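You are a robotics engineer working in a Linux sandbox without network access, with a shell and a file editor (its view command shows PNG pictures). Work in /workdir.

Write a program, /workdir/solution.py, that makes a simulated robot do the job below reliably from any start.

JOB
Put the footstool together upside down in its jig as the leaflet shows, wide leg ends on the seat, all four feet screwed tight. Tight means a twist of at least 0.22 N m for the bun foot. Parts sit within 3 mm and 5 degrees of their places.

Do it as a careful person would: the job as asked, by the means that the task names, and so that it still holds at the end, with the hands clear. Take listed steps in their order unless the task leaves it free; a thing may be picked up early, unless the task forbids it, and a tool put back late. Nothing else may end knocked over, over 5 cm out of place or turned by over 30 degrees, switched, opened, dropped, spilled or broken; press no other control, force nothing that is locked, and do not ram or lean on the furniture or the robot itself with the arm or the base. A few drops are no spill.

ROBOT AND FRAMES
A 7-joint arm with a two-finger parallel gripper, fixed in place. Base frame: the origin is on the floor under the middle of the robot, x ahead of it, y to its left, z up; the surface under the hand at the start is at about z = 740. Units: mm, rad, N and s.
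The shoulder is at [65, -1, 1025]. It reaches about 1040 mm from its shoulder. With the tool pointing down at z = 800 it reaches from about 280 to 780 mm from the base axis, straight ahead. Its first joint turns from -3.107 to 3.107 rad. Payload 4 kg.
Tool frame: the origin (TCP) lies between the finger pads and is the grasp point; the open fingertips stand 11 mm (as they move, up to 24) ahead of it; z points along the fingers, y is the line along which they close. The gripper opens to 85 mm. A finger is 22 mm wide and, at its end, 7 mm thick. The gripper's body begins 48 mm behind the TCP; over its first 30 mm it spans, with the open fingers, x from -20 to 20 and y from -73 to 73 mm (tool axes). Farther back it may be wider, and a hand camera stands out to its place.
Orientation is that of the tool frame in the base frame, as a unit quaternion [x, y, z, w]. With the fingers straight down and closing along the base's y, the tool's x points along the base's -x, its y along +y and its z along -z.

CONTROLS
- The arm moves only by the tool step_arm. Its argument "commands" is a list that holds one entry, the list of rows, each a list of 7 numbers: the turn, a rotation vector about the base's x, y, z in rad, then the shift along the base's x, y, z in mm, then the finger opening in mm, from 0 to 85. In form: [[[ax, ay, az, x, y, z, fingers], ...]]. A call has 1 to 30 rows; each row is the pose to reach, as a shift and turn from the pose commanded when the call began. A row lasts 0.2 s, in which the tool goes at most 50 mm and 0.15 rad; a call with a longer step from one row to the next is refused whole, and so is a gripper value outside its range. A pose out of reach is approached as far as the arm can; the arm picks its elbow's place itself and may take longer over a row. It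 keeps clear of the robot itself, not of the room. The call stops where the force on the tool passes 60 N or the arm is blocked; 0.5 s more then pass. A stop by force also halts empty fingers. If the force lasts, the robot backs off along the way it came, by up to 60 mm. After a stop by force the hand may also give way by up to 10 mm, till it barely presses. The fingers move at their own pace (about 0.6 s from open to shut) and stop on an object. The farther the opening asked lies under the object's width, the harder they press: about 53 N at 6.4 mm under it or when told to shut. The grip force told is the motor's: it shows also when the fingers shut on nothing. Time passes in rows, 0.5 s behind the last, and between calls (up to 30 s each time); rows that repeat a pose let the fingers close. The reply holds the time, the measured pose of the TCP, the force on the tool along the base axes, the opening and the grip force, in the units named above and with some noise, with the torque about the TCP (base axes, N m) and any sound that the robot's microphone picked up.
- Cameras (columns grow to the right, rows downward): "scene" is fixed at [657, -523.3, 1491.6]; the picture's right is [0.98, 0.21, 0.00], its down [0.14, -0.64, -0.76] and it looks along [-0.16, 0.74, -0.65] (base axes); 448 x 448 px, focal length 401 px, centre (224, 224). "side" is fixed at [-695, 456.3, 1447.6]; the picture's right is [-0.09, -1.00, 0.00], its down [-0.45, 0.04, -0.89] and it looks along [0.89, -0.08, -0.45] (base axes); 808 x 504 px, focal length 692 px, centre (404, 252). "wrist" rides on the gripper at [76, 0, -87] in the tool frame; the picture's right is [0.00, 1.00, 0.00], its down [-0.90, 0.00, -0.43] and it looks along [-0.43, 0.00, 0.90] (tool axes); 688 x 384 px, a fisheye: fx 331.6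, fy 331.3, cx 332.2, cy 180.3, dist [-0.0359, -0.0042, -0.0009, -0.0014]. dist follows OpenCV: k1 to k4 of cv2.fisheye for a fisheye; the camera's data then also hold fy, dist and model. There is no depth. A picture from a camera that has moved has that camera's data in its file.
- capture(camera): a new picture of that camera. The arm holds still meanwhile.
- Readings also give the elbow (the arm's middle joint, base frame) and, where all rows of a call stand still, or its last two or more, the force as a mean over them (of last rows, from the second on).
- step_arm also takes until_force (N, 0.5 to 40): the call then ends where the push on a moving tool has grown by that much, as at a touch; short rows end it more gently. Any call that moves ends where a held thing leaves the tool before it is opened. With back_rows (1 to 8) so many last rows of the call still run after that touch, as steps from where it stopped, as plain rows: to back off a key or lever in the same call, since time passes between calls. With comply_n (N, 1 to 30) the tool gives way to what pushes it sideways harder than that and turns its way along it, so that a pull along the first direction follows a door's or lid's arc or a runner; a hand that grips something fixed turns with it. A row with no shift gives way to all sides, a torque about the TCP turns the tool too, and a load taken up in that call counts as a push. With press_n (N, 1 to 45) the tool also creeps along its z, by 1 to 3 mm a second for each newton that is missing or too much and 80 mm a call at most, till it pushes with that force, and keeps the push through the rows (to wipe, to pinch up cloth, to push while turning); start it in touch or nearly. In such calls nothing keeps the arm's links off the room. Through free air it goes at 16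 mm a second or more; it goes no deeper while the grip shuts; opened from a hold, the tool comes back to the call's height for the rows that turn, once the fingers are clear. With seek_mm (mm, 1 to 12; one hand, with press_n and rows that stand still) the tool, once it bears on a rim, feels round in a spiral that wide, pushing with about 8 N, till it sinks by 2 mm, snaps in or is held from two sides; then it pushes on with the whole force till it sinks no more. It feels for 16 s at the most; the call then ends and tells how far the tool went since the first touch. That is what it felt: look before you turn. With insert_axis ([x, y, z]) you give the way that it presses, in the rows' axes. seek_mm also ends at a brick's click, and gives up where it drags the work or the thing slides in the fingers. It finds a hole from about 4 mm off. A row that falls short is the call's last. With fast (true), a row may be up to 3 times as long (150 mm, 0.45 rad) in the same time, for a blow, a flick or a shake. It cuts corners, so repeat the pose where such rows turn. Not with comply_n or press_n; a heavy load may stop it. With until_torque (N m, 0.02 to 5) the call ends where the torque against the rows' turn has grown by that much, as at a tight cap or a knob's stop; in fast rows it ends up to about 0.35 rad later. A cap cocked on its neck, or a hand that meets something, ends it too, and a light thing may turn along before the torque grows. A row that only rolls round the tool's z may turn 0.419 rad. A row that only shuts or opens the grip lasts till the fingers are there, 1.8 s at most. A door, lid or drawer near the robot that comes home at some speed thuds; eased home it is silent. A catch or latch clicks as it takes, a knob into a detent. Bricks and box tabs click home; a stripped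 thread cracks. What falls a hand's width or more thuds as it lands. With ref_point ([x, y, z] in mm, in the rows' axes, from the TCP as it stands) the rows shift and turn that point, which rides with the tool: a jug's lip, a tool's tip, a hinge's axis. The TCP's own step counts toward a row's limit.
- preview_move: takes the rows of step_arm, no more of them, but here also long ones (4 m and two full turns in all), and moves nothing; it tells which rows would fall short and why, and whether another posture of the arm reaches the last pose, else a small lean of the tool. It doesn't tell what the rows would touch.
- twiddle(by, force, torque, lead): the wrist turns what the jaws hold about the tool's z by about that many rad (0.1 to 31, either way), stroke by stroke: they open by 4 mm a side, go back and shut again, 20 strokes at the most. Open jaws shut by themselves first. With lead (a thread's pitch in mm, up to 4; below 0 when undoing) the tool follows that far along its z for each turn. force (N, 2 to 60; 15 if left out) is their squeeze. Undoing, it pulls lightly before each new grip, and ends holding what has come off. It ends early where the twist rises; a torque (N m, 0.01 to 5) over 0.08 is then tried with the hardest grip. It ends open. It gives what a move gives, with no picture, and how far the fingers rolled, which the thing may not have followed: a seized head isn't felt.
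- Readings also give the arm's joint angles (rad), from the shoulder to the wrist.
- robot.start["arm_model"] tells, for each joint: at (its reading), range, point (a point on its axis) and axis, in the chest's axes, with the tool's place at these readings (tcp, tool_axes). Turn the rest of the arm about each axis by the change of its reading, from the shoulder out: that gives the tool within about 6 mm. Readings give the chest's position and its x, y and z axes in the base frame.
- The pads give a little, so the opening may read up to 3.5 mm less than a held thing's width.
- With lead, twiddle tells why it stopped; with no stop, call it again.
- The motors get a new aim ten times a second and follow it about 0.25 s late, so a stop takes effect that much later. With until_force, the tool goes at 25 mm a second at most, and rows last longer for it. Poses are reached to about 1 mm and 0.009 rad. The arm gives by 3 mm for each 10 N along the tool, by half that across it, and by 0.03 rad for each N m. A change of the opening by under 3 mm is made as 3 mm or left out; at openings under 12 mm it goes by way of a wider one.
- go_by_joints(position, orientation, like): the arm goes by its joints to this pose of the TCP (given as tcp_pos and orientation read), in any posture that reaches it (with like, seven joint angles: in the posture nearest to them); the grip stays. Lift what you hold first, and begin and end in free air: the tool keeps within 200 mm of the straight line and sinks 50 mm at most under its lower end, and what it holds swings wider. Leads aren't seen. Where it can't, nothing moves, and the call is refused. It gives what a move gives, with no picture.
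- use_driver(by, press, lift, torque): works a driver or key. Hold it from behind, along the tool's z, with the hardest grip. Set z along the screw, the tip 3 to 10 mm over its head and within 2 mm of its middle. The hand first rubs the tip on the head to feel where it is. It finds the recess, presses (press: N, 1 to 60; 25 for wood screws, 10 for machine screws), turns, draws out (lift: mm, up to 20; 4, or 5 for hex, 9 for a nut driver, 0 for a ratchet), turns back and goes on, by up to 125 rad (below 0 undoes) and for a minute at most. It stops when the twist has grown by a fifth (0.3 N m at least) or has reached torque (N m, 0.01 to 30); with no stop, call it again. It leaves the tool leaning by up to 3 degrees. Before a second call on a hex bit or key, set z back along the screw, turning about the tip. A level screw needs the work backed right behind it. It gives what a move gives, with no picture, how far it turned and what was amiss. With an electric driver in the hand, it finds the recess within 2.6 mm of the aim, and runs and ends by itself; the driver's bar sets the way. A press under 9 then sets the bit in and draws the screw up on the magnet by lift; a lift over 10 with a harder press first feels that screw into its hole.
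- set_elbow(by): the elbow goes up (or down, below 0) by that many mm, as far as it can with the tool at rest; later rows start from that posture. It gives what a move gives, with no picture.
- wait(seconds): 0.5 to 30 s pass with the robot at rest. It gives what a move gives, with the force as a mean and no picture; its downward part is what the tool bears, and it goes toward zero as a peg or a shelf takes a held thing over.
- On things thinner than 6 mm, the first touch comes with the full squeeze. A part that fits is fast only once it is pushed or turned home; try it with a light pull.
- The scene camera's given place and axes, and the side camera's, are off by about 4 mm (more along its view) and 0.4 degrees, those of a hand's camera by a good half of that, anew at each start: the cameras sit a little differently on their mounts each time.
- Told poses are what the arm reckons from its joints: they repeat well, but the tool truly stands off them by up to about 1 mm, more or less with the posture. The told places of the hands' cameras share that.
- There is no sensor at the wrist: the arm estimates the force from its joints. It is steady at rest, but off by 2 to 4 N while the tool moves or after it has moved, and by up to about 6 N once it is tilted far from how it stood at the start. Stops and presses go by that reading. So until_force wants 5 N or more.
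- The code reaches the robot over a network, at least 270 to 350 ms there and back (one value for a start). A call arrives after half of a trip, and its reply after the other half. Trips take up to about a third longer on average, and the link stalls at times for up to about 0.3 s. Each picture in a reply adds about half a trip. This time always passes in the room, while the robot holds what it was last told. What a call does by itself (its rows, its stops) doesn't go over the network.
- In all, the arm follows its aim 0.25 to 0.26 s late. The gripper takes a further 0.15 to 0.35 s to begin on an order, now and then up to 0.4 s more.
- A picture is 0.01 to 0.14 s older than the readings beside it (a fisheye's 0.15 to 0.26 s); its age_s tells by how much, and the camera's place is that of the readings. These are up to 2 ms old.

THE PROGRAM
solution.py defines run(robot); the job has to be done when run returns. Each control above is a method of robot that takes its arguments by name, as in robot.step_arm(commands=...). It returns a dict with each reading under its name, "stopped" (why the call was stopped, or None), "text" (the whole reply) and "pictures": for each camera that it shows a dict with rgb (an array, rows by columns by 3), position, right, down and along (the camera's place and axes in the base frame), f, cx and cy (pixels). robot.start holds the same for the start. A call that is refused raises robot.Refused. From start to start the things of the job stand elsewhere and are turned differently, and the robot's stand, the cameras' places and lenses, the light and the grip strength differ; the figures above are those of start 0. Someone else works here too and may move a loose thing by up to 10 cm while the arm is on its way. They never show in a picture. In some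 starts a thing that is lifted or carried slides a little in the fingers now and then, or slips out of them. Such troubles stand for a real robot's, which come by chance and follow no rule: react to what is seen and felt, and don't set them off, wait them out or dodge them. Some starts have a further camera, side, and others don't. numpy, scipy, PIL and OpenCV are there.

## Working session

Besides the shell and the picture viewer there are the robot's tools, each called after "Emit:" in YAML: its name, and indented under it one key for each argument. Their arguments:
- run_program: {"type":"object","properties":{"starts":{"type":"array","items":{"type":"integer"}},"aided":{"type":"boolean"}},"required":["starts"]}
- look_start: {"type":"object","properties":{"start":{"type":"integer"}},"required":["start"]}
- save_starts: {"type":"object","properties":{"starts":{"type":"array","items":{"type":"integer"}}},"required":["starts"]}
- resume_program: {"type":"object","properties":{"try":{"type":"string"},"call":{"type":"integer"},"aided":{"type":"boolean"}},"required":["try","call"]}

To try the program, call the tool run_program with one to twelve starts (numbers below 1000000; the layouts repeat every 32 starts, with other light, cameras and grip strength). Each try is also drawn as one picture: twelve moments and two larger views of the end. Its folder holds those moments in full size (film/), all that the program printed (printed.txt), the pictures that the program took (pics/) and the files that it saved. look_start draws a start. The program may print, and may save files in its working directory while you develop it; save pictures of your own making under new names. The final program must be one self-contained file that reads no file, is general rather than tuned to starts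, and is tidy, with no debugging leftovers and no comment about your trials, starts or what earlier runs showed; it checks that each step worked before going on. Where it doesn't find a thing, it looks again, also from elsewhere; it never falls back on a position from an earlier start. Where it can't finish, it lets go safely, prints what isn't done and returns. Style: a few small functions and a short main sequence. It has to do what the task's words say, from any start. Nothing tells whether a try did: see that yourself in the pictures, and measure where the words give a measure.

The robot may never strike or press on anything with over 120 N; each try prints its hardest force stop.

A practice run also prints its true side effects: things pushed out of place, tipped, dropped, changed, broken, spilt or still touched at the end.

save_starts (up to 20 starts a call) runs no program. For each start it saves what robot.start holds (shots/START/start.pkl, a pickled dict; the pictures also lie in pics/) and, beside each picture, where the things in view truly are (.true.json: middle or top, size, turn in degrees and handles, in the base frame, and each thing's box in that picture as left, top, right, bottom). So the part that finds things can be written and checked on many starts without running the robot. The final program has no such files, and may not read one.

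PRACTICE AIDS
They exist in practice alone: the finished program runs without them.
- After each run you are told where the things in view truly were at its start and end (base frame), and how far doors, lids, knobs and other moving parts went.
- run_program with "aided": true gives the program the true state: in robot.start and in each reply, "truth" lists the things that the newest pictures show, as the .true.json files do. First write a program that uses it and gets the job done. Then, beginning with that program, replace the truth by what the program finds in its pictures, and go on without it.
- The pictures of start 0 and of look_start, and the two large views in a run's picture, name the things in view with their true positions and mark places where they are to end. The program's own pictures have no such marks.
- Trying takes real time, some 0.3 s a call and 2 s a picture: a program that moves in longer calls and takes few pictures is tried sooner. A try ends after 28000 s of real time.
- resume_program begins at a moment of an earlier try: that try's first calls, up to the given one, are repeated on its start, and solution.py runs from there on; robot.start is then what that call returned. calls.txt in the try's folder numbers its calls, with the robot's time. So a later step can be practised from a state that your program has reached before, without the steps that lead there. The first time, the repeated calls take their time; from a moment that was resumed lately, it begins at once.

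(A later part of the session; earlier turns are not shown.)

View /workdir/tmp/m0.png

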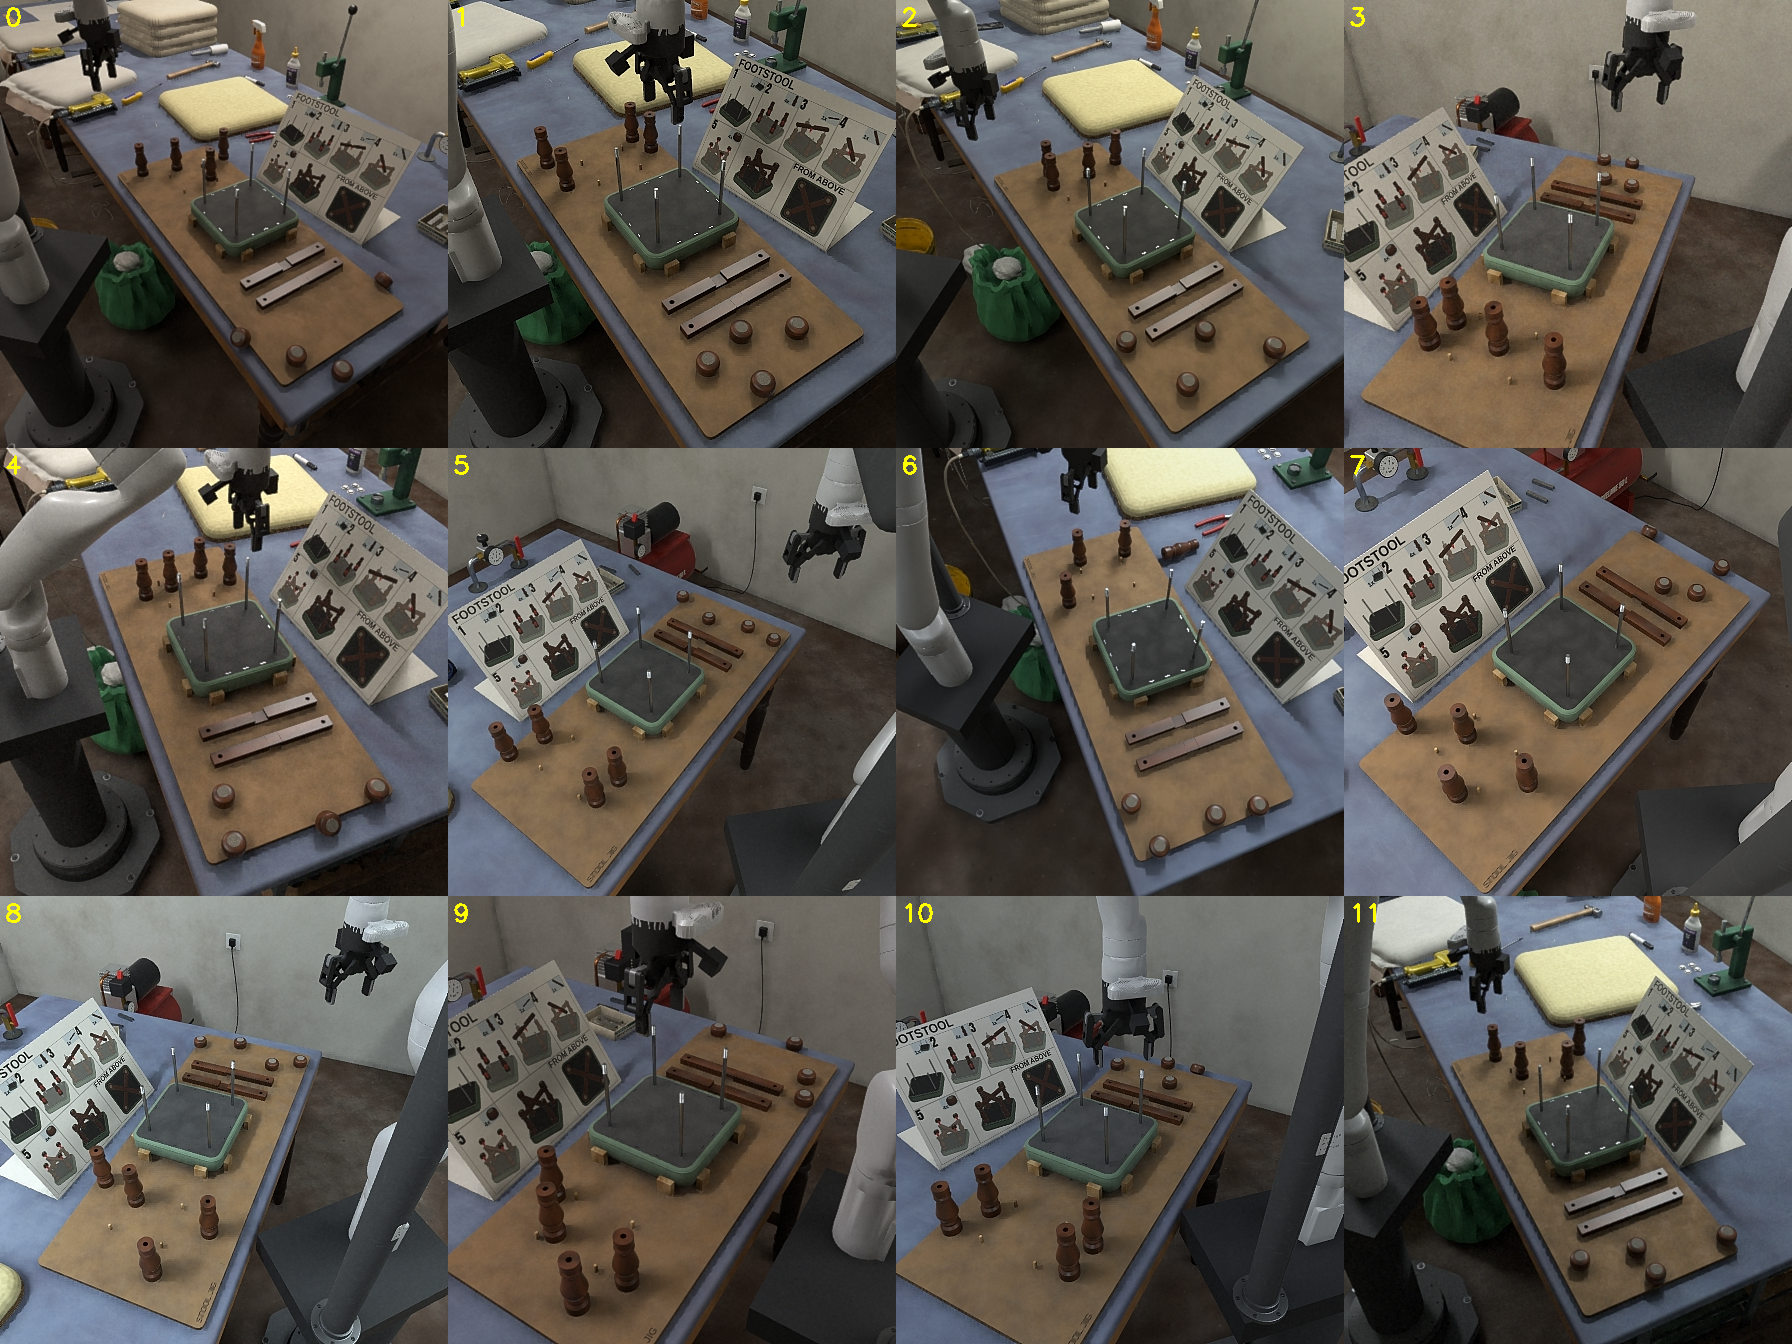

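View /workdir/tmp/m1.png

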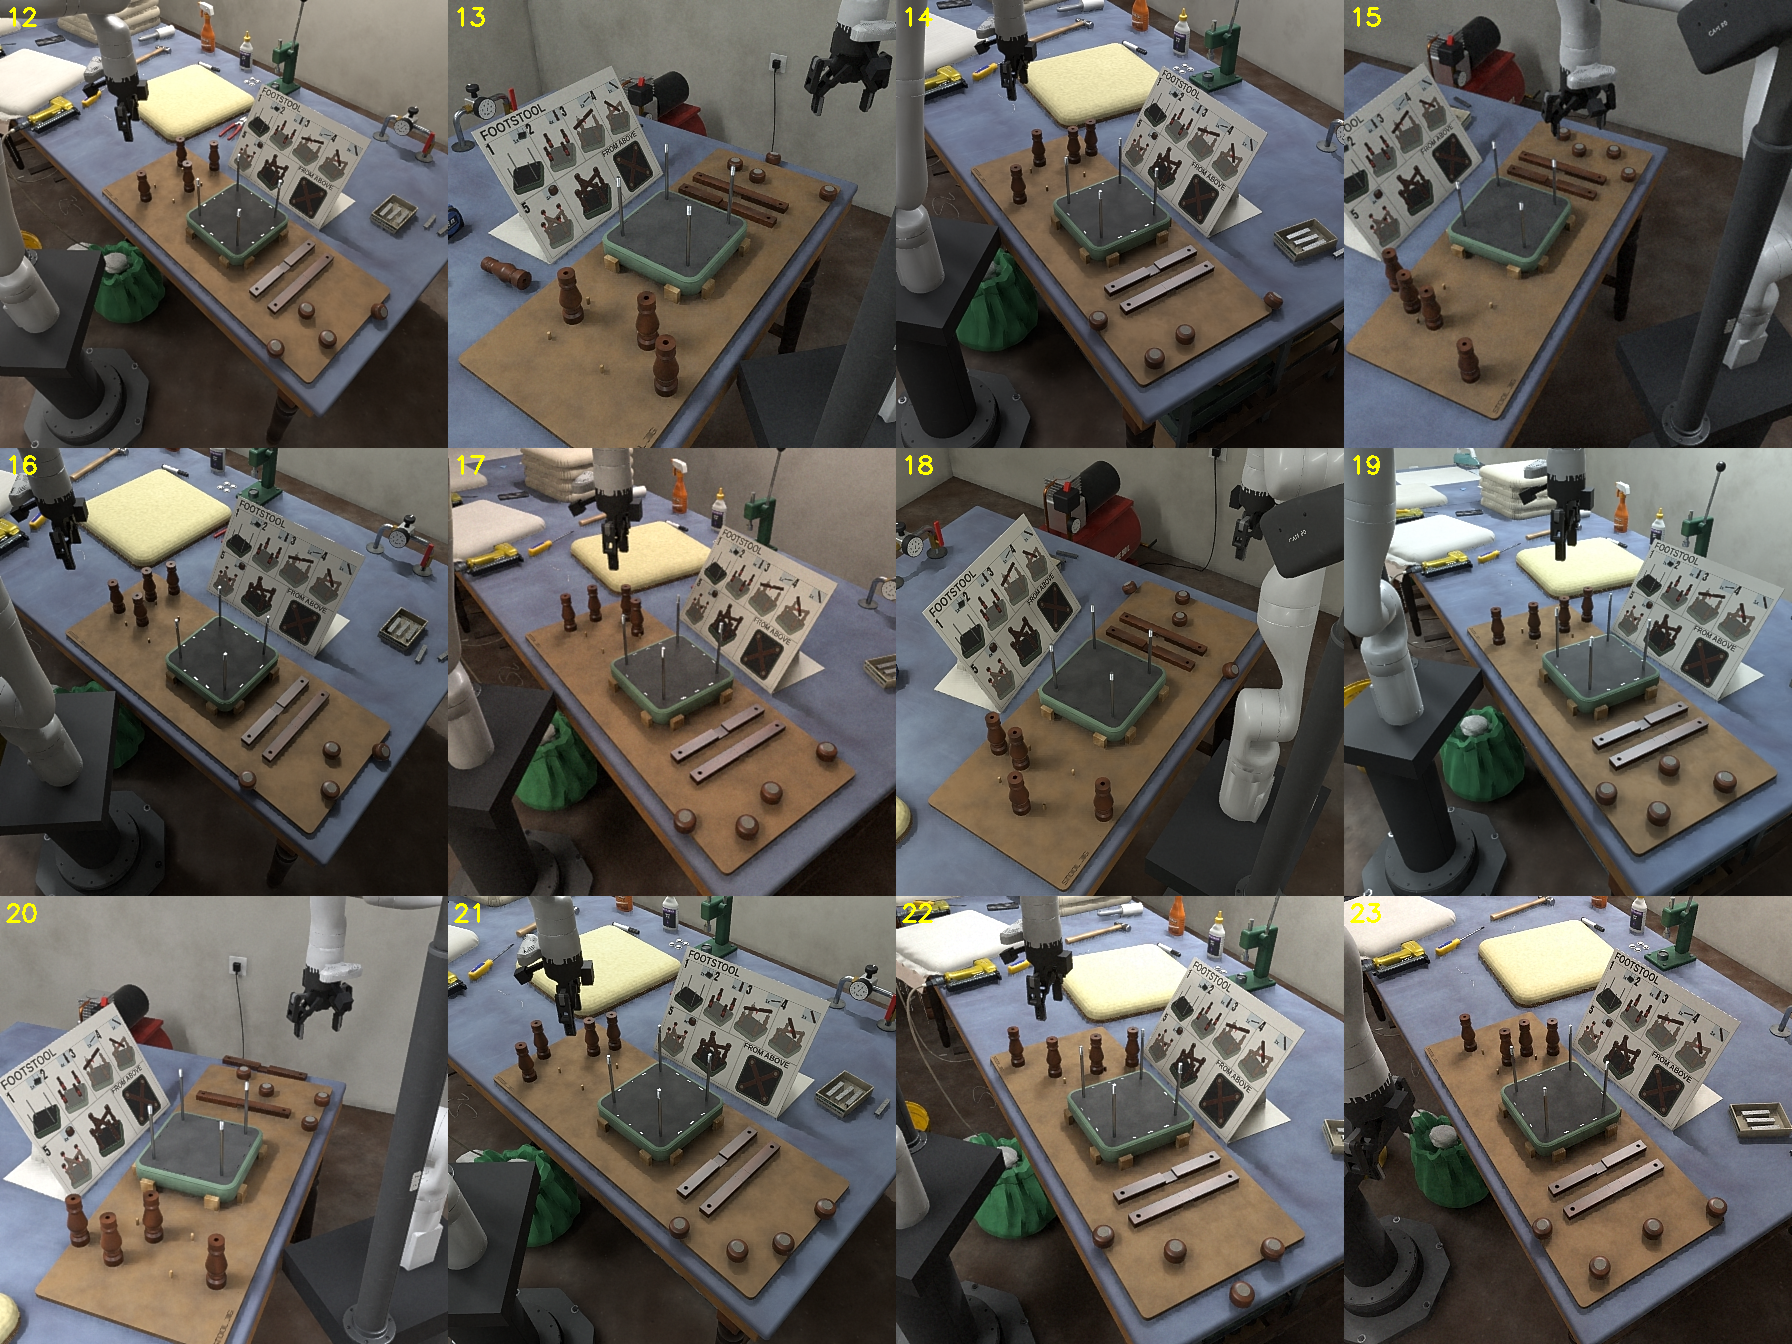

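View /workdir/tmp/m2.png

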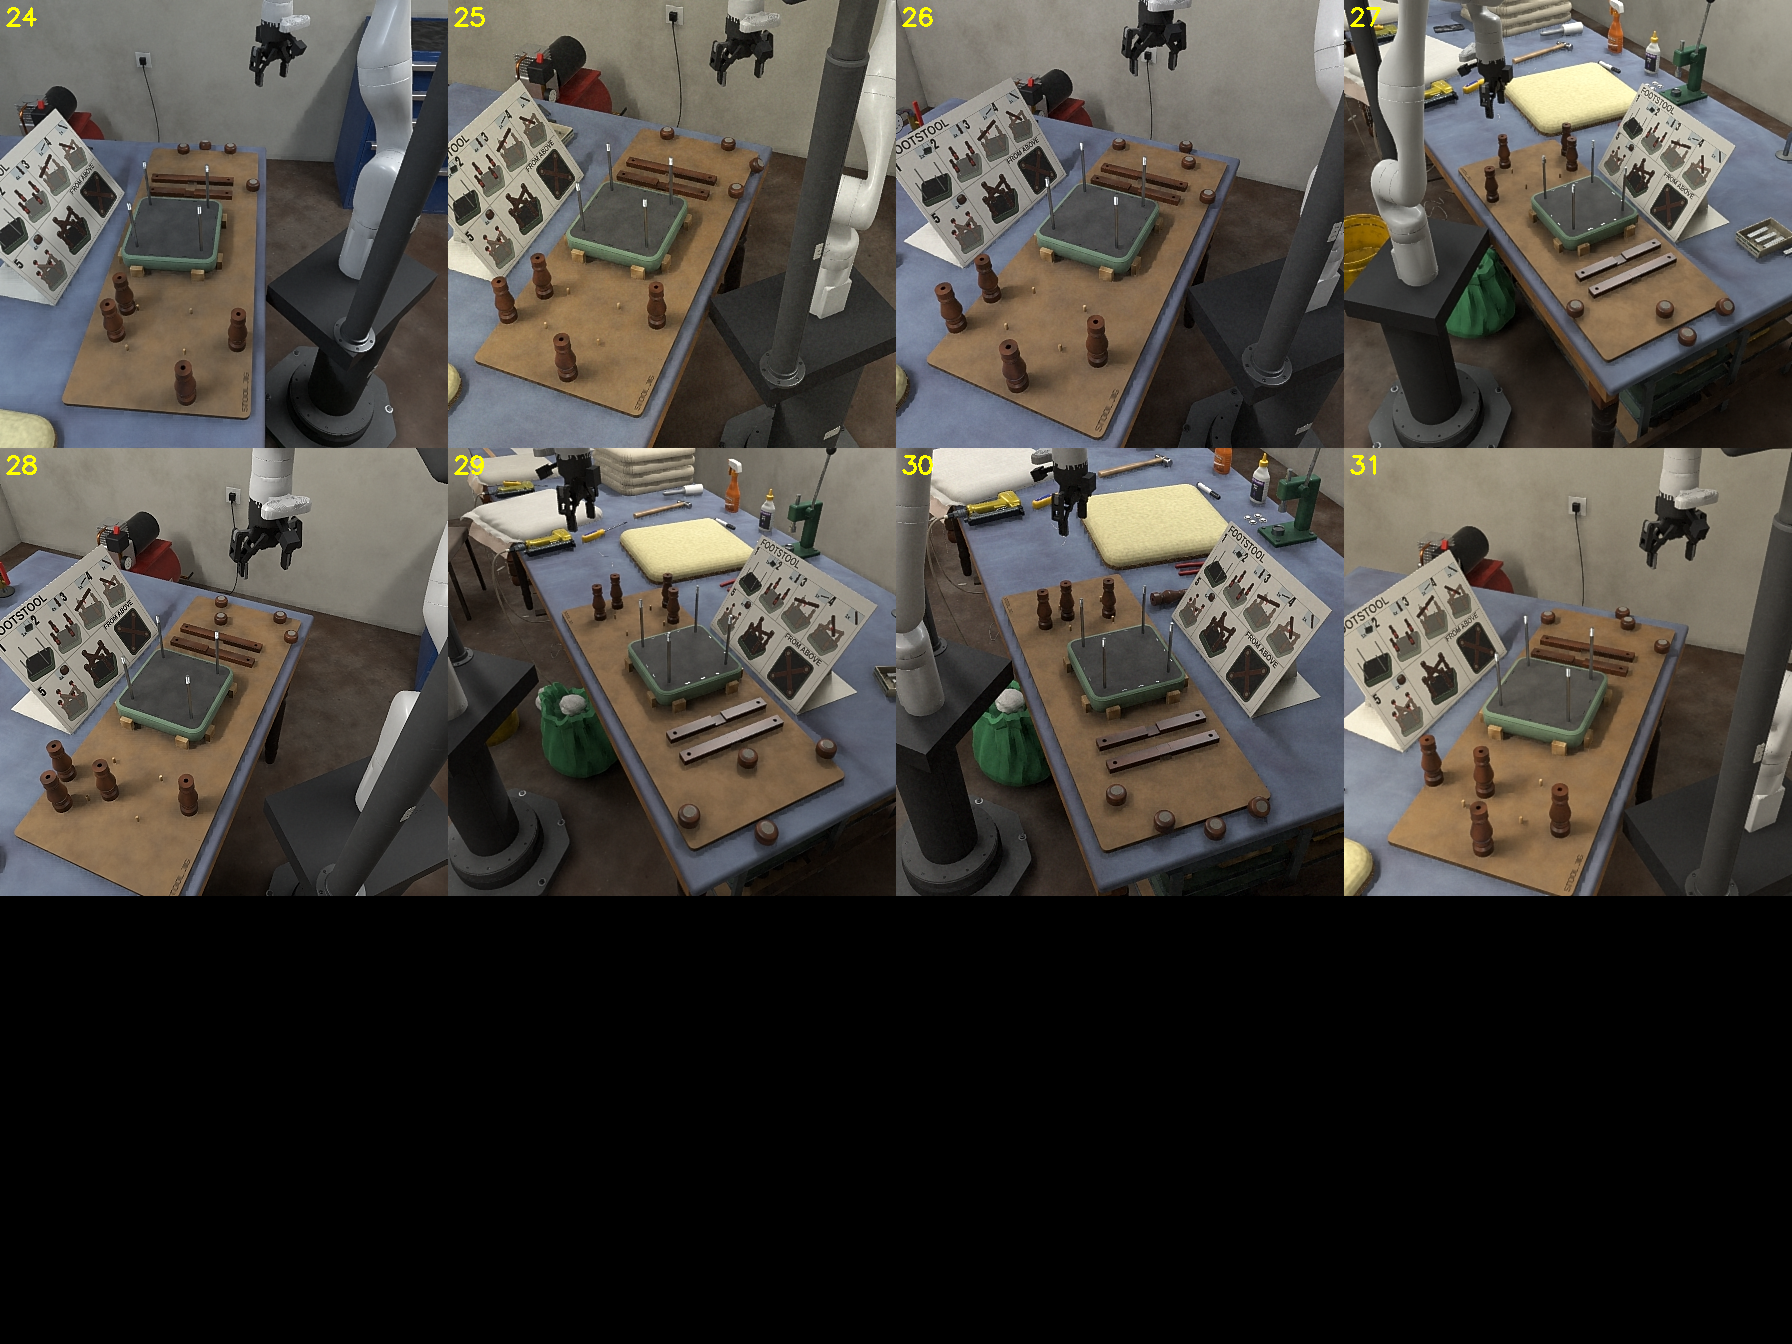

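```bash
cd /workdir && cat > tmp/lay.py <<'E'
import pickle, json, numpy as np
for s in range(32):
    T={}
    for c in ('scene','side','wrist'):
        t=json.load(open(f'shots/{s}/pics/000_{c}.true.json'))
        for th in t['things']: T[(th['name'],tuple(th['centre']))]=th
    T=list(T.values())
    st=[t for t in T if 'stretcher' in t['name']]
    yaw=np.radians(st[0]['yaw']); u=np.array([np.cos(yaw),np.sin(yaw)]); v=np.array([-u[1],u[0]])
    seat=np.array(st[0]['centre'][:2])+10*u+195*v
    def loc(t): 
        d=np.array(t['centre'][:2])-seat
        return f"({d@u:4.0f},{d@v:4.0f},{t['centre'][2]:3.0f}" + (f" T{t['tilt']} y{t['yaw']-st[0]['yaw']:.0f}" if t['tilt'] else '')+')'
    print(s,'seat',seat.round(),st[0]['yaw'],[ (t['centre'],t['yaw']) for t in T if 'padded' in t['name']],'st',*[loc(t) for t in st],'leaf',*[loc(t)+str(t['yaw']-st[0]['yaw']) for t in T if t['name'].startswith('footstool')])
    print('    legs',*[loc(t) for t in T if ' leg' in t['name']],' feet',*[loc(t) for t in T if 'bun' in t['name']], 'maxr',max(np.hypot(*t['centre'][:2]) for t in T if 'bun' in t['name'] or ' leg' in t['name']).round())
E
python3 tmp/lay.py; cat shots/1/pics/000_scene.true.json | tr '}' '\n' | tail -6
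```

```text
0 seat [523. 340.] 45.0 [] st ( -10,-195,760) ( -10,-260,760 T180 y0) leaf
    legs ( -24, 358,807) (  42, 246,807) (-136, 388,807) ( 146, 333,807)  feet (-153,-409,766) ( -92,-478,754) (-221,-310,761 T42 y-94) ( 160,-363,761 T43 y-83) maxr 914.0
1 seat [ 460. -130.] 0.0 [([460.0, -130.0, 850.0], -90.0)] st ( -10,-195,760) ( -10,-260,760 T180 y0) leaf ( 304, -25,873)-81.0
    legs (-139, 257,807) ( 119, 281,807) (-145, 370,807) ( 101, 353,807)  feet (-139,-338,766) ( -51,-319,766) ( -84,-418,766) (  40,-368,766) maxr 706.0
2 seat [558. 375.] 45.0 [([559.0, 375.0, 850.0], -45.0)] st ( -10,-195,760) ( -10,-260,760 T180 y0) leaf
    legs ( -61, 358,807) (  37, 289,807) ( -79, 294,807) ( 139, 306,807)  feet (-137,-387,766) ( -35,-316,766) (-184,-250,766) (  57,-418,766) maxr 902.0
3 seat [488. 234.] 45.0 [([488.0, 234.0, 850.0], -45.0)] st ( -10,-195,760) ( -10,-260,760 T180 y0) leaf
    legs ( -18, 265,807) ( 104, 305,807) (-138, 285,807) (  86, 246,807)  feet ( -89,-328,766) ( -52,-466,754) ( -11,-334,766) (  27,-434,766) maxr 816.0
4 seat [460. -80.] 0.0 [([460.0, -80.0, 850.0], -90.0)] st ( -10,-195,760) ( -10,-260,760 T180 y0) leaf ( 302, -26,873)-85.0
    legs ( -42, 293,807) ( 112, 263,807) (-115, 282,807) (  50, 320,807)  feet (-145,-339,766) (-162,-428,766) (   3,-452,760 T42 y131) ( 113,-430,766) maxr 767.0
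5 seat [523. 339.] 45.0 [] st ( -10,-195,760) ( -10,-260,760 T180 y0) leaf
    legs (-108, 238,807) ( 109, 256,807) (-101, 301,807) ( 138, 337,807)  feet ( -96,-372,766) (-185,-363,766) (  20,-334,766) ( 149,-381,766) maxr 915.0
6 seat [488. 234.] 45.0 [([488.0, 234.0, 850.0], -45.0)] st ( -10,-195,760) ( -10,-260,760 T180 y0) leaf
    legs ( -59, 361,807) ( 226, 297,759 T94 y91) (-136, 226,807) (  71, 347,807)  feet (-181,-331,766) ( -31,-415,766) (-162,-429,766) (  61,-430,766) maxr 835.0
7 seat [452. 340.] 45.0 [] st ( -10,-195,760) ( -10,-260,760 T180 y0) leaf
    legs (-128, 247,807) ( 138, 323,807) ( -43, 350,807) (  31, 256,807)  feet (-106,-353,766) ( -34,-319,766) (-103,-474,754) ( 105,-453,760 T37 y102) maxr 852.0
8 seat [488. 233.] 45.0 [] st ( -10,-195,760) ( -10,-260,760 T180 y0) leaf
    legs (-148, 254,807) (  35, 238,807) ( -79, 376,807) ( 126, 217,807)  feet (-187,-377,766) (-112,-332,766) (  15,-406,766) ( 137,-368,766) maxr 848.0
9 seat [460. -30.] 0.0 [([460.0, -30.0, 850.0], -90.0)] st ( -10,-195,760) ( -10,-260,760 T180 y0) leaf ( 285,  91,873)-87.0
    legs ( -83, 380,807) (  87, 235,807) (-122, 310,807) (  31, 299,807)  feet (-167,-332,766) ( -85,-471,754) (-191,-252,766) ( 101,-414,766) maxr 715.0
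10 seat [382. 340.] 45.0 [([382.0, 340.0, 850.0], -45.0)] st ( -10,-195,760) ( -10,-260,760 T180 y0) leaf ( 315, -22,873)-104.0
    legs (-136, 234,807) (  85, 252,807) (-129, 301,807) ( 119, 322,807)  feet ( -81,-457,759 T28 y-158) ( -45,-337,766) (   3,-438,766) ( 131,-361,766) maxr 751.0
11 seat [488. 304.] 45.0 [([488.0, 304.0, 850.0], -45.0)] st ( -10,-195,760) ( -10,-260,760 T180 y0) leaf
    legs ( -87, 398,807) ( 144, 325,807) ( -48, 290,807) (  67, 241,807)  feet (-168,-329,766) ( -45,-421,766) ( -50,-351,766) ( 138,-404,766) maxr 879.0
12 seat [558. 304.] 45.0 [([558.0, 304.0, 850.0], -45.0)] st ( -10,-195,760) ( -10,-260,760 T180 y0) leaf
    legs (  11, 236,807) (  77, 353,807) (-123, 297,807) ( 146, 260,807)  feet ( -74,-324,766) ( -98,-406,766) (-207,-336,766) (  60,-452,761 T42 y-208) maxr 920.0
13 seat [452. 269.] 45.0 [([452.0, 269.0, 850.0], -45.0)] st ( -10,-195,760) ( -10,-260,760 T180 y0) leaf
    legs ( -96, 229,807) ( 240, 255,759 T94 y95) (-172, 284,807) (  50, 260,807)  feet (-196,-370,766) ( -18,-342,766) (  -9,-462,757 T13 y109) (  55,-360,766) maxr 776.0
14 seat [452. 269.] 45.0 [([453.0, 269.0, 850.0], -45.0)] st ( -10,-195,760) ( -10,-260,760 T180 y0) leaf
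    legs (-152, 221,807) ( 129, 312,807) ( -27, 347,807) (  66, 304,807)  feet ( -66,-394,766) (-156,-407,766) (-200,-261,766) ( 163,-422,760 T36 y-55) maxr 870.0
15 seat [523. 340.] 45.0 [([523.0, 340.0, 850.0], -45.0)] st ( -10,-195,760) ( -10,-260,760 T180 y0) leaf
    legs (  17, 307,807) ( 147, 256,807) (-117, 379,807) (  83, 292,807)  feet (-185,-304,766) ( -24,-343,766) (-114,-377,766) (  46,-391,766) maxr 838.0
16 seat [452. 269.] 45.0 [] st ( -10,-195,760) ( -10,-260,760 T180 y0) leaf
    legs ( -30, 293,807) (  60, 353,807) ( -40, 387,807) ( 129, 320,807)  feet (-209,-264,766) (-103,-417,766) ( -18,-365,766) (  61,-455,759 T33 y96) maxr 817.0
17 seat [452. 269.] 45.0 [([452.0, 269.0, 850.0], -45.0)] st ( -10,-195,760) ( -10,-260,760 T180 y0) leaf ( 298,  41,873)-94.0
    legs (  -1, 386,807) (  60, 247,807) ( -87, 383,807) (  79, 331,807)  feet ( -38,-376,766) (-209,-326,766) (-127,-401,766) ( 129,-373,766) maxr 813.0
18 seat [460. -80.] 0.0 [] st ( -10,-195,760) ( -10,-260,760 T180 y0) leaf
    legs (-179, 264,807) (  42, 259,807) ( -29, 344,807) ( 108, 254,807)  feet (-221,-234,761 T43 y-168) (  13,-411,766) ( -24,-328,766) ( 165,-376,759 T33 y-60) maxr 774.0
19 seat [488. 234.] 45.0 [([488.0, 234.0, 850.0], -45.0)] st ( -10,-195,760) ( -10,-260,760 T180 y0) leaf
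    legs (-152, 305,807) ( 146, 294,807) ( -47, 282,807) (  49, 270,807)  feet ( -42,-323,766) (-190,-317,766) (-133,-400,766) (  23,-408,766) maxr 794.0
20 seat [ 908. -222.] -139.0 [([452.0, 269.0, 850.0], -45.0)] st ( -10,-195,748) (  14,-410,760 T180 y184) leaf
    legs (  35,-908,807) ( -91,-978,807) ( 195,-960,807) (  -5,-992,807)  feet ( 197,-311,766) ( 201,-429,766) (  49,-330,766) ( -41,-274,766) maxr 759.0
21 seat [452. 340.] 45.0 [([452.0, 340.0, 850.0], -45.0)] st ( -10,-195,760) ( -10,-260,760 T180 y0) leaf
    legs ( -57, 412,807) ( 110, 296,807) (-139, 359,807) (  49, 320,807)  feet (-158,-364,766) (-199,-251,766) ( -85,-420,766) (  40,-436,766) maxr 791.0
22 seat [417. 375.] 45.0 [([417.0, 375.0, 850.0], -45.0)] st ( -10,-195,760) ( -10,-260,760 T180 y0) leaf ( 276,  48,873)-92.0
    legs (-149, 363,807) (  29, 230,807) ( -76, 269,807) ( 131, 216,807)  feet ( -41,-479,754) (-101,-359,766) (-201,-270,766) (  59,-439,766) maxr 776.0
23 seat [594. 269.] 45.0 [] st ( -10,-195,760) ( -10,-260,760 T180 y0) leaf
    legs ( -23, 250,807) ( 107, 224,807) ( -90, 364,807) (  40, 258,807)  feet (-142,-395,766) (  -4,-383,766) (-197,-266,766) ( 141,-413,766) maxr 989.0
24 seat [417. 304.] 45.0 [] st ( -10,-195,760) ( -10,-260,760 T180 y0) leaf
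    legs ( -87, 408,807) (  75, 221,807) (-177, 290,807) (  81, 288,807)  feet (-115,-434,766) (-196,-240,766) ( -27,-459,758 T19 y65) (  42,-420,766) maxr 745.0
25 seat [417. 304.] 45.0 [([417.0, 304.0, 850.0], -45.0)] st ( -10,-195,760) ( -10,-260,760 T180 y0) leaf
    legs ( -45, 405,807) (  99, 238,807) (-161, 227,807) ( 138, 322,807)  feet (-200,-232,766) (-221,-363,761 T44 y-137) (-122,-426,766) (  60,-416,766) maxr 756.0
26 seat [382. 340.] 45.0 [([382.0, 340.0, 850.0], -45.0)] st ( -10,-195,760) ( -10,-260,760 T180 y0) leaf
    legs ( -35, 409,807) ( 124, 263,807) (-142, 309,807) ( 143, 352,807)  feet (-108,-370,766) (-202,-234,766) ( -69,-474,754) ( 119,-386,766) maxr 754.0
27 seat [417. 304.] 45.0 [([417.0, 304.0, 850.0], -45.0)] st ( -10,-195,760) ( -10,-260,760 T180 y0) leaf
    legs ( -71, 369,807) ( 108, 246,807) (-180, 222,807) ( 138, 331,807)  feet ( -19,-395,766) ( -19,-477,754) (-197,-287,766) ( 112,-457,759 T30 y-32) maxr 821.0
28 seat [488. 304.] 45.0 [([488.0, 304.0, 850.0], -45.0)] st ( -10,-195,760) ( -10,-260,760 T180 y0) leaf
    legs (  16, 291,807) ( 128, 288,807) (-155, 257,807) (  93, 349,807)  feet (-203,-336,766) (-146,-411,766) (  20,-334,766) (  53,-418,766) maxr 822.0
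29 seat [558. 304.] 45.0 [([559.0, 304.0, 850.0], -45.0)] st ( -10,-195,760) ( -10,-260,760 T180 y0) leaf
    legs (-108, 345,807) (  87, 230,807) ( -38, 384,807) ( 110, 318,807)  feet ( -14,-322,766) (-187,-386,766) ( -73,-470,754) ( 149,-374,766) maxr 939.0
30 seat [452. 269.] 45.0 [([453.0, 269.0, 850.0], -45.0)] st ( -10,-195,760) ( -10,-260,760 T180 y0) leaf
    legs (-126, 262,807) (  50, 251,807) ( -59, 278,807) ( 240, 265,759 T94 y-86)  feet (-146,-338,766) ( -81,-428,766) (   6,-469,754) ( 107,-457,759 T28 y9) maxr 851.0
31 seat [488. 234.] 45.0 [([488.0, 234.0, 850.0], -45.0)] st ( -10,-195,760) ( -10,-260,760 T180 y0) leaf
    legs ( -30, 398,807) (  26, 272,807) (-146, 311,807) ( 138, 278,807)  feet ( -50,-471,754) ( -82,-404,766) (-195,-325,766) ( 136,-359,766) maxr 841.0
, {"name": "bun foot", "centre": [376.0, -548.0, 766.0], "size": [42.0, 42.0, 28.0], "yaw": 45.0, "tilt": 0, "foot_top_z": [752.0, 780.0], "box": [302, 370, 328, 398]
, {"name": "bun foot", "centre": [500.0, -498.0, 766.0], "size": [42.0, 42.0, 28.0], "yaw": 78.0, "tilt": 0, "foot_top_z": [752.0, 780.0], "box": [337, 316, 361, 340]
, {"name": "padded stool top", "centre": [460.0, -130.0, 850.0], "size": [230.0, 230.0, 196.0], "yaw": -90.0, "tilt": 0, "foot_top_z": [752.0, 948.0], "box": [156, 125, 290, 270]
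, {"name": "stool jig", "centre": [430.0, -130.0, 761.0], "size": [880.0, 360.0, 42.0], "yaw": -90.0, "tilt": 0, "foot_top_z": [740.0, 782.0], "box": [69, 124, 416, 440]
, {"name": "footstool leaflet", "centre": [764.0, -155.0, 873.0], "size": [420.0, 193.0, 265.0], "yaw": -81.0, "tilt": 0, "foot_top_z": [740.0, 1005.0], "box": [244, 54, 448, 252]
]
```

Emit:
look_start:
  start: 13

```text
time_s: 0.0
tcp_pos: [444.1, -33.5, 1056.5]
orientation: [0.001, 1.0, 0.0, 0.004]
ft_force: [0.0, 0.0, 0.0]
torque: [0.0, 0.0, 0.0]
gripper_width: 85.3
finger_force: 0.0
joint angles: [2.08, -0.744, 1.381, 1.644, 0.733, 1.639, 2.438]
elbow: [206.0, -238.9, 1339.0]
chest position: [-0.0, 0.1, 1024.9]
chest axes: [[1.0, 0.0004, 0.0], [-0.0004, 1.0, 0.0], [0.0, 0.0, 1.0]]
pictures: runs/003_start13/pics/000_scene.png, runs/003_start13/pics/000_wrist.png, runs/003_start13/pics/000_side.png
```

```bash
cd /workdir && cat > solution.py <<'E'
import numpy as np, pickle, time
from scipy.spatial.transform import Rotation as Rot

def down(yaw, tilt=0.0):
    """tool pointing down; camera side (tool +x) toward -heading; tilt leans the fingers toward heading"""
    R0 = Rot.from_matrix(np.array([[-1,0,0],[0,1,0],[0,0,-1.]]))
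    return Rot.from_euler('z', yaw) * Rot.from_euler('y', -tilt) * R0

class Arm:
    def __init__(s, robot):
        s.r = robot; s.last = robot.start
        s.p = np.array(s.last['tcp_pos']); s.R = Rot.from_quat(s.last['orientation']); s.g = 85
        s.n = 0
    def move(s, p, R=None, g=None, step=45, **kw):
        R = s.R if R is None else R
        g = s.g if g is None else g
        dp = np.array(p, float) - s.p; dr = (R * s.R.inv()).as_rotvec()
        n = int(max(1, np.ceil(np.linalg.norm(dp)/step), np.ceil(np.linalg.norm(dr)/0.14)))
        rows = [[*(dr*k/n), *(dp*k/n), g] for k in range(1, n+1)]
        rows += [rows[-1]]
        out = s.r.step_arm(commands=[[list(map(float,r)) for r in rows]], **kw)
        s.p = np.array(p, float); s.R = R; s.g = g; s.last = out
        print('move', np.round(p,1), '->', out['tcp_pos'], out['time_s'], out['stopped'], out['joint angles'], list(out.get('pictures',{})))
        return out
    def snap(s, cam='wrist'):
        o = s.r.capture(camera=cam)
        pickle.dump(o, open(f'cap{s.n:02d}.pkl','wb')); s.n += 1
        return o

def run(robot):
    a = Arm(robot)
    print(robot.start.get('truth'))
    o = a.move([430, -150, 1100], down(0, 0.3)); print(o['text']); print(o.keys())
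    o = a.snap(); print(o['text'])
    a.move([560, -150, 1020], down(0, 0.6)); a.snap()
    a.move([600, -60, 1020], down(0, 0.5)); a.snap()
    a.move([600, -240, 1020], down(0, 0.5)); a.snap()
    a.move([460, -130, 1100], down(0, -0.3)); a.snap()
    a.move([460, -130, 1010], down(0, 0)); a.snap()
    a.move([390, -200, 980], down(0, 0)); a.snap()
    a.move([450, -400, 1000], down(0, 0)); a.snap()
    a.move([450, -350, 850], down(0, 0)); a.snap()
    a.move([376, -548, 850], down(0, 0)); a.snap()
    a.move([376, -548, 780], down(0, 0)); a.snap()
    a.move([376, -548, 1000], down(0, 0))
    a.move([321, -127, 1050], down(0, 0))
    a.move([400, 200, 1050], down(0, 0)); a.snap()
    a.move([321, 127, 920], down(0, 0)); a.snap()
    a.move([321, 127, 850], down(0, 0)); a.snap()
    a.move([321, 127, 1000], down(0, 0)); a.snap('scene')
E
```

```text
(no output)
```

Emit:
run_program:
  starts: [1]
  aided: true

```text
start 1: the program ran to its end; ended at 46 s after 32 calls; force stops 0; side effects: none; picture: runs/004_start1/film.png
truly, at the start (base frame, mm): turned stool leg middle [321.0, 127.0, 807.0], turned 28.0 degrees; turned stool leg middle [579.0, 151.0, 807.0], turned -3.0 degrees; turned stool leg middle [315.0, 240.0, 807.0], turned 116.0 degrees; turned stool leg middle [561.0, 223.0, 807.0], turned -39.0 degrees; notched stretcher middle [450.0, -325.0, 760.0], turned 0.0 degrees; notched stretcher middle [450.0, -390.0, 760.0], turned 0.0 degrees; bun foot middle [321.0, -468.0, 766.0], turned -26.0 degrees; bun foot middle [409.0, -449.0, 766.0], turned -156.0 degrees; bun foot middle [376.0, -548.0, 766.0], turned 45.0 degrees; bun foot middle [500.0, -498.0, 766.0], turned 78.0 degrees; padded stool top middle [460.0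, -130.0, 850.0], turned -90.0 degrees; stool jig middle [430.0, -130.0, 761.0], turned -90.0 degrees; footstool leaflet middle [764.0, -155.0, 873.0], turned -81.0 degrees
truly, at the end (base frame, mm): turned stool leg middle [321.0, 127.0, 807.0], turned 28.0 degrees; turned stool leg middle [579.0, 151.0, 807.0], turned -3.0 degrees; turned stool leg middle [315.0, 240.0, 807.0], turned 116.0 degrees; turned stool leg middle [561.0, 223.0, 807.0], turned -39.0 degrees; notched stretcher middle [450.0, -325.0, 760.0], turned 0.0 degrees; notched stretcher middle [450.0, -390.0, 760.0], turned 0.0 degrees; bun foot middle [321.0, -468.0, 766.0], turned -26.0 degrees; bun foot middle [409.0, -449.0, 766.0], turned -156.0 degrees; bun foot middle [416.0, -509.0, 766.0], turned 45.0 degrees; bun foot middle [500.0, -498.0, 766.0], turned 78.0 degrees; padded stool top middle [460.0, -130.0, 850.0], turned -90.0 degrees; stool jig middle [430.0, -130.0, 761.0], turned -90.0 degrees
 []
time_s: 1.5
tcp_pos: [429.6, -150.0, 1099.8]
orientation: [0.0, 0.989, -0.002, 0.148]
ft_force: [0.7, 0.4, -1.9]
torque: [0.03, -0.06, -0.25]
gripper_width: 85.1
finger_force: 0.1
joint angles: [-0.028, 0.002, 0.469, 1.728, -0.15, 1.152, -2.601]
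elbow: [64.0, -6.0, 1445.9]
joints allow a turn about the tool's z of: [0.349, -5.585]
chest position: [-0.1, -0.1, 1024.8]
chest axes: [[1.0, 0.0, 0.0], [0.0, 1.0, 0.0], [0.0, 0.0, 1.0]]
dict_keys(['stopped', 'text', 'time_s', 'tcp_pos', 'orientation', 'ft_force', 'torque', 'gripper_width', 'finger_force', 'joint angles', 'elbow', "joints allow a turn about the tool's z of", 'chest position', 'chest axes', 'truth', 'pictures'])
taken
move [ 560 -150 1020] -> [559.5, -150.0, 1019.5] 3.9 None [-0.112, 0.213, 0.391, 1.909, -0.654, 0.581, -2.196] []
move [ 600  -60 1020] -> [599.7, -59.6, 1019.6] 6.1 None [0.204, 0.283, 0.463, 1.77, -0.377, 0.651, -2.684] []
move [ 600 -240 1020] -> [599.6, -240.4, 1019.4] 8.7 None [-0.265, 0.422, 0.426, 1.566, -0.623, 0.852, -2.18] []
move [ 460 -130 1100] -> [459.9, -130.0, 1100.5] 11.5 None [0.045, 0.501, 0.564, 1.117, -0.122, 1.854, -2.665] []
move [ 460 -130 1010] -> [459.5, -129.6, 1010.0] 13.7 None [0.309, 0.377, 0.883, 1.639, -0.304, 1.274, -2.51] []
move [ 390 -200  980] -> [389.4, -199.9, 980.2] 15.9 None [0.141, 0.326, 0.913, 1.81, -0.286, 1.147, -2.274] []
move [ 450 -400 1000] -> [449.8, -400.2, 999.6] 18.5 None [-0.417, 0.717, 0.813, 1.129, -0.501, 1.491, -2.004] []
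move [ 450 -350  850] -> [449.6, -349.6, 849.5] 20.9 None [-0.307, 0.794, 0.75, 1.527, -0.592, 1.059, -1.937] []
move [ 376 -548  850] -> [375.0, -548.3, 849.1] 23.5 None [-0.768, 1.009, 0.709, 1.016, -0.607, 1.307, -1.761] []
move [ 376 -548  780] -> [376.0, -547.7, 779.7] 25.5 None [-0.768, 1.091, 0.675, 1.079, -0.646, 1.171, -1.731] []
move [ 376 -548 1000] -> [375.4, -547.6, 1000.5] 28.2 None [-0.833, 0.901, 0.724, 0.7, -0.548, 1.67, -1.868] []
move [ 321 -127 1050] -> [320.7, -126.7, 1049.6] 31.3 None [0.305, -0.065, 0.726, 1.897, 0.044, 1.293, -2.733] []
move [ 400  200 1050] -> [400.0, 200.6, 1049.6] 38.1 None [-1.738, -0.689, -1.477, 1.576, -0.689, 1.628, -2.897] []
move [321 127 920] -> [320.4, 127.6, 919.9] 40.5 None [-1.646, -0.749, -1.4, 2.149, -0.784, 1.265, -2.539] []
move [321 127 850] -> [320.4, 126.4, 849.7] 42.5 None [-1.773, -0.841, -1.587, 2.262, -0.974, 1.124, -2.395] []
move [ 321  127 1000] -> [320.0, 126.9, 999.5] 44.9 None [-1.539, -0.674, -1.227, 1.981, -0.635, 1.454, -2.655] []
```

```bash
cd /workdir && ls runs/004_start1 runs/004_start1/pics; cat runs/004_start1/calls.txt | head -20; head -c 1500 runs/004_start1/printed.txt
```

```text
runs/004_start1:
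calls.txt
cap00.pkl
cap01.pkl
cap02.pkl
cap03.pkl
cap04.pkl
cap05.pkl
cap06.pkl
cap07.pkl
cap08.pkl
cap09.pkl
cap10.pkl
cap11.pkl
cap12.pkl
cap13.pkl
cap14.pkl
film
film.png
pics
printed.txt
solution.py

runs/004_start1/pics:
000_scene.json
000_scene.png
000_side.json
000_side.png
000_wrist.json
000_wrist.png
002_wrist.json
002_wrist.png
004_wrist.json
004_wrist.png
007_wrist.json
007_wrist.png
009_wrist.json
009_wrist.png
012_wrist.json
012_wrist.png
014_wrist.json
014_wrist.png
016_wrist.json
016_wrist.png
019_wrist.json
019_wrist.png
021_wrist.json
021_wrist.png
024_wrist.json
024_wrist.png
026_wrist.json
026_wrist.png
032_wrist.json
032_wrist.png
034_wrist.json
034_wrist.png
036_wrist.json
036_wrist.png
039_scene.json
039_scene.png
1 1.5 s step_arm
2 1.9 s capture
3 3.9 s step_arm
4 4.3 s capture
5 6.1 s step_arm
6 6.5 s capture
7 8.7 s step_arm
8 9.0 s capture
9 11.5 s step_arm
10 11.8 s capture
11 13.7 s step_arm
12 14.0 s capture
13 15.9 s step_arm
14 16.2 s capture
15 18.5 s step_arm
16 18.8 s capture
17 20.9 s step_arm
18 21.2 s capture
19 23.5 s step_arm
20 23.8 s capture
[{'name': 'turned stool leg', 'centre': [321.0, 127.0, 807.0], 'size': [39.0, 39.0, 110.0], 'yaw': 28.0, 'tilt': 0, 'foot_top_z': [752.0, 862.0]}, {'name': 'turned stool leg', 'centre': [579.0, 151.0, 807.0], 'size': [39.0, 39.0, 110.0], 'yaw': -3.0, 'tilt': 0, 'foot_top_z': [752.0, 862.0]}, {'name': 'turned stool leg', 'centre': [315.0, 240.0, 807.0], 'size': [39.0, 39.0, 110.0], 'yaw': 116.0, 'tilt': 0, 'foot_top_z': [752.0, 862.0]}, {'name': 'turned stool leg', 'centre': [561.0, 223.0, 807.0], 'size': [39.0, 39.0, 110.0], 'yaw': -39.0, 'tilt': 0, 'foot_top_z': [752.0, 862.0]}, {'name': 'notched stretcher', 'centre': [450.0, -325.0, 760.0], 'size': [253.0, 26.0, 16.0], 'yaw': 0.0, 'tilt': 0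, 'foot_top_z': [752.0, 768.0]}, {'name': 'notched stretcher', 'centre': [450.0, -390.0, 760.0], 'size': [253.0, 26.0, 16.0], 'yaw': 0.0, 'tilt': 180, 'foot_top_z': [752.0, 768.0]}, {'name': 'bun foot', 'centre': [321.0, -468.0, 766.0], 'size': [42.0, 42.0, 28.0], 'yaw': -26.0, 'tilt': 0, 'foot_top_z': [752.0, 780.0]}, {'name': 'bun foot', 'centre': [409.0, -449.0, 766.0], 'size': [42.0, 42.0, 28.0], 'yaw': -156.0, 'tilt': 0, 'foot_top_z': [752.0, 780.0]}, {'name': 'bun foot', 'centre': [376.0, -548.0, 766.0], 'size': [42.0, 42.0, 28.0], 'yaw': 45.0, 'tilt': 0, 'foot_top_z': [752.0, 780.0]}, {'name': 'bun foot', 'centre': [500.0, -498.0, 766.0], 'size': [42.0, 42.0, 28.0], 'yaw': 78.0, 'tilt': 0, 'foot_top_z': [752.0, 780.0]}, {'name': 'padded stool top', 'centre': [460.0, -130.0, 850.0],
```

View /workdir/runs/004_start1/film.png

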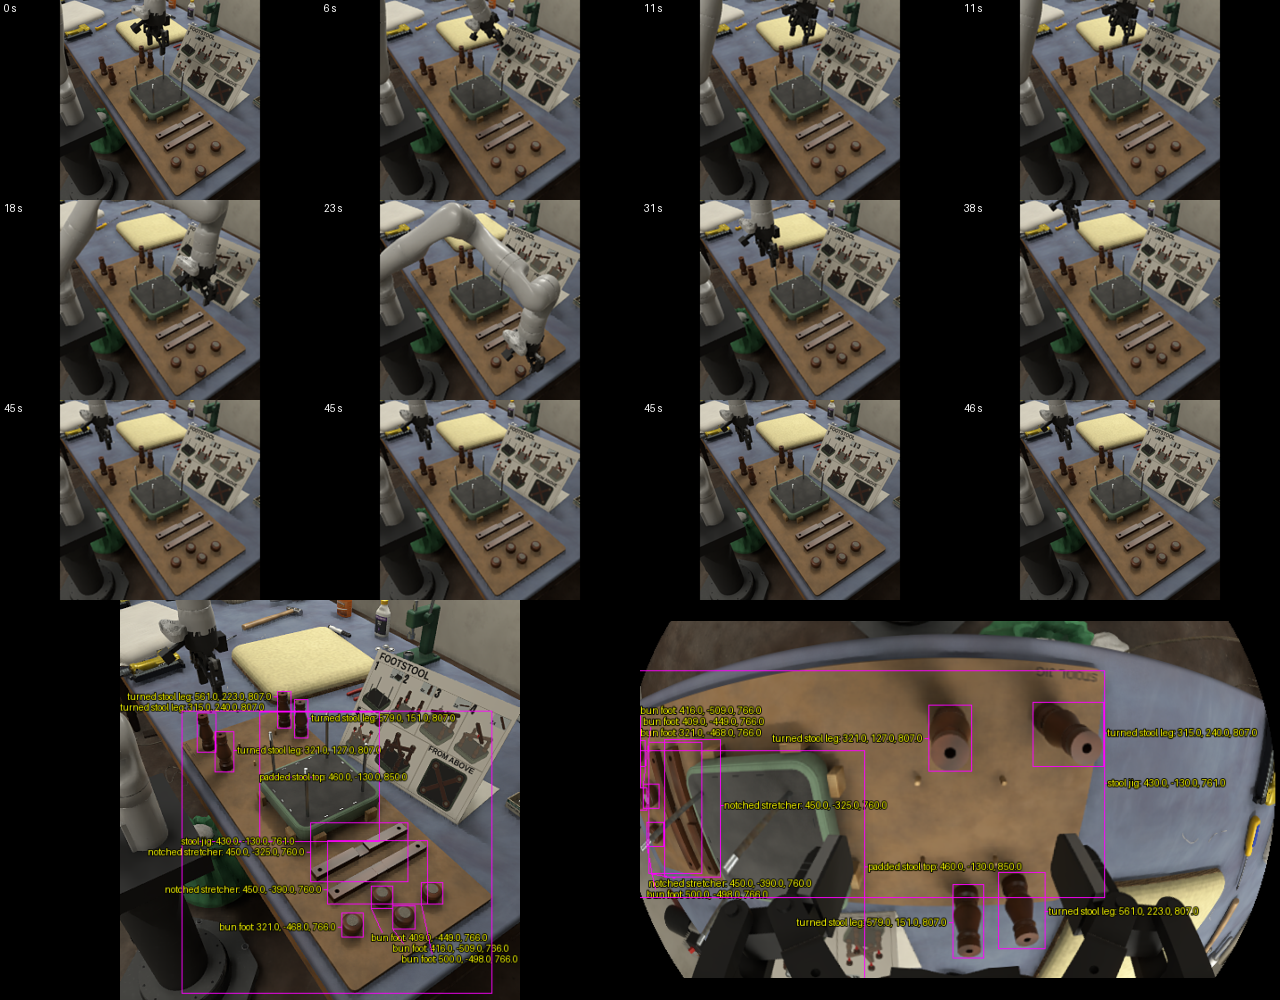

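```bash
cd /workdir && python3 -c "
import cv2,numpy as np
d='runs/004_start1/pics/'
ims=[cv2.resize(cv2.imread(d+f'{n:03d}_wrist.png')[::-1,::-1],None,fx=1.5,fy=1.5,interpolation=cv2.INTER_CUBIC) for n in (2,4,7,9)]
cv2.imwrite('tmp/a.png',np.vstack([np.hstack(ims[:2]),np.hstack(ims[2:])]))
ims=[cv2.resize(cv2.imread(d+f'{n:03d}_wrist.png'),None,fx=1.4,fy=1.4,interpolation=cv2.INTER_CUBIC) for n in (12,14,16,19,21,24)]
cv2.imwrite('tmp/b.png',np.vstack([np.hstack(ims[:2]),np.hstack(ims[2:4]),np.hstack(ims[4:])]))
ims=[cv2.resize(cv2.imread(d+f'{n:03d}_wrist.png'),None,fx=1.4,fy=1.4,interpolation=cv2.INTER_CUBIC) for n in (26,32,34,36)]
cv2.imwrite('tmp/c.png',np.vstack([np.hstack(ims[:2]),np.hstack(ims[2:4])]))
"
```

```text
(no output)
```

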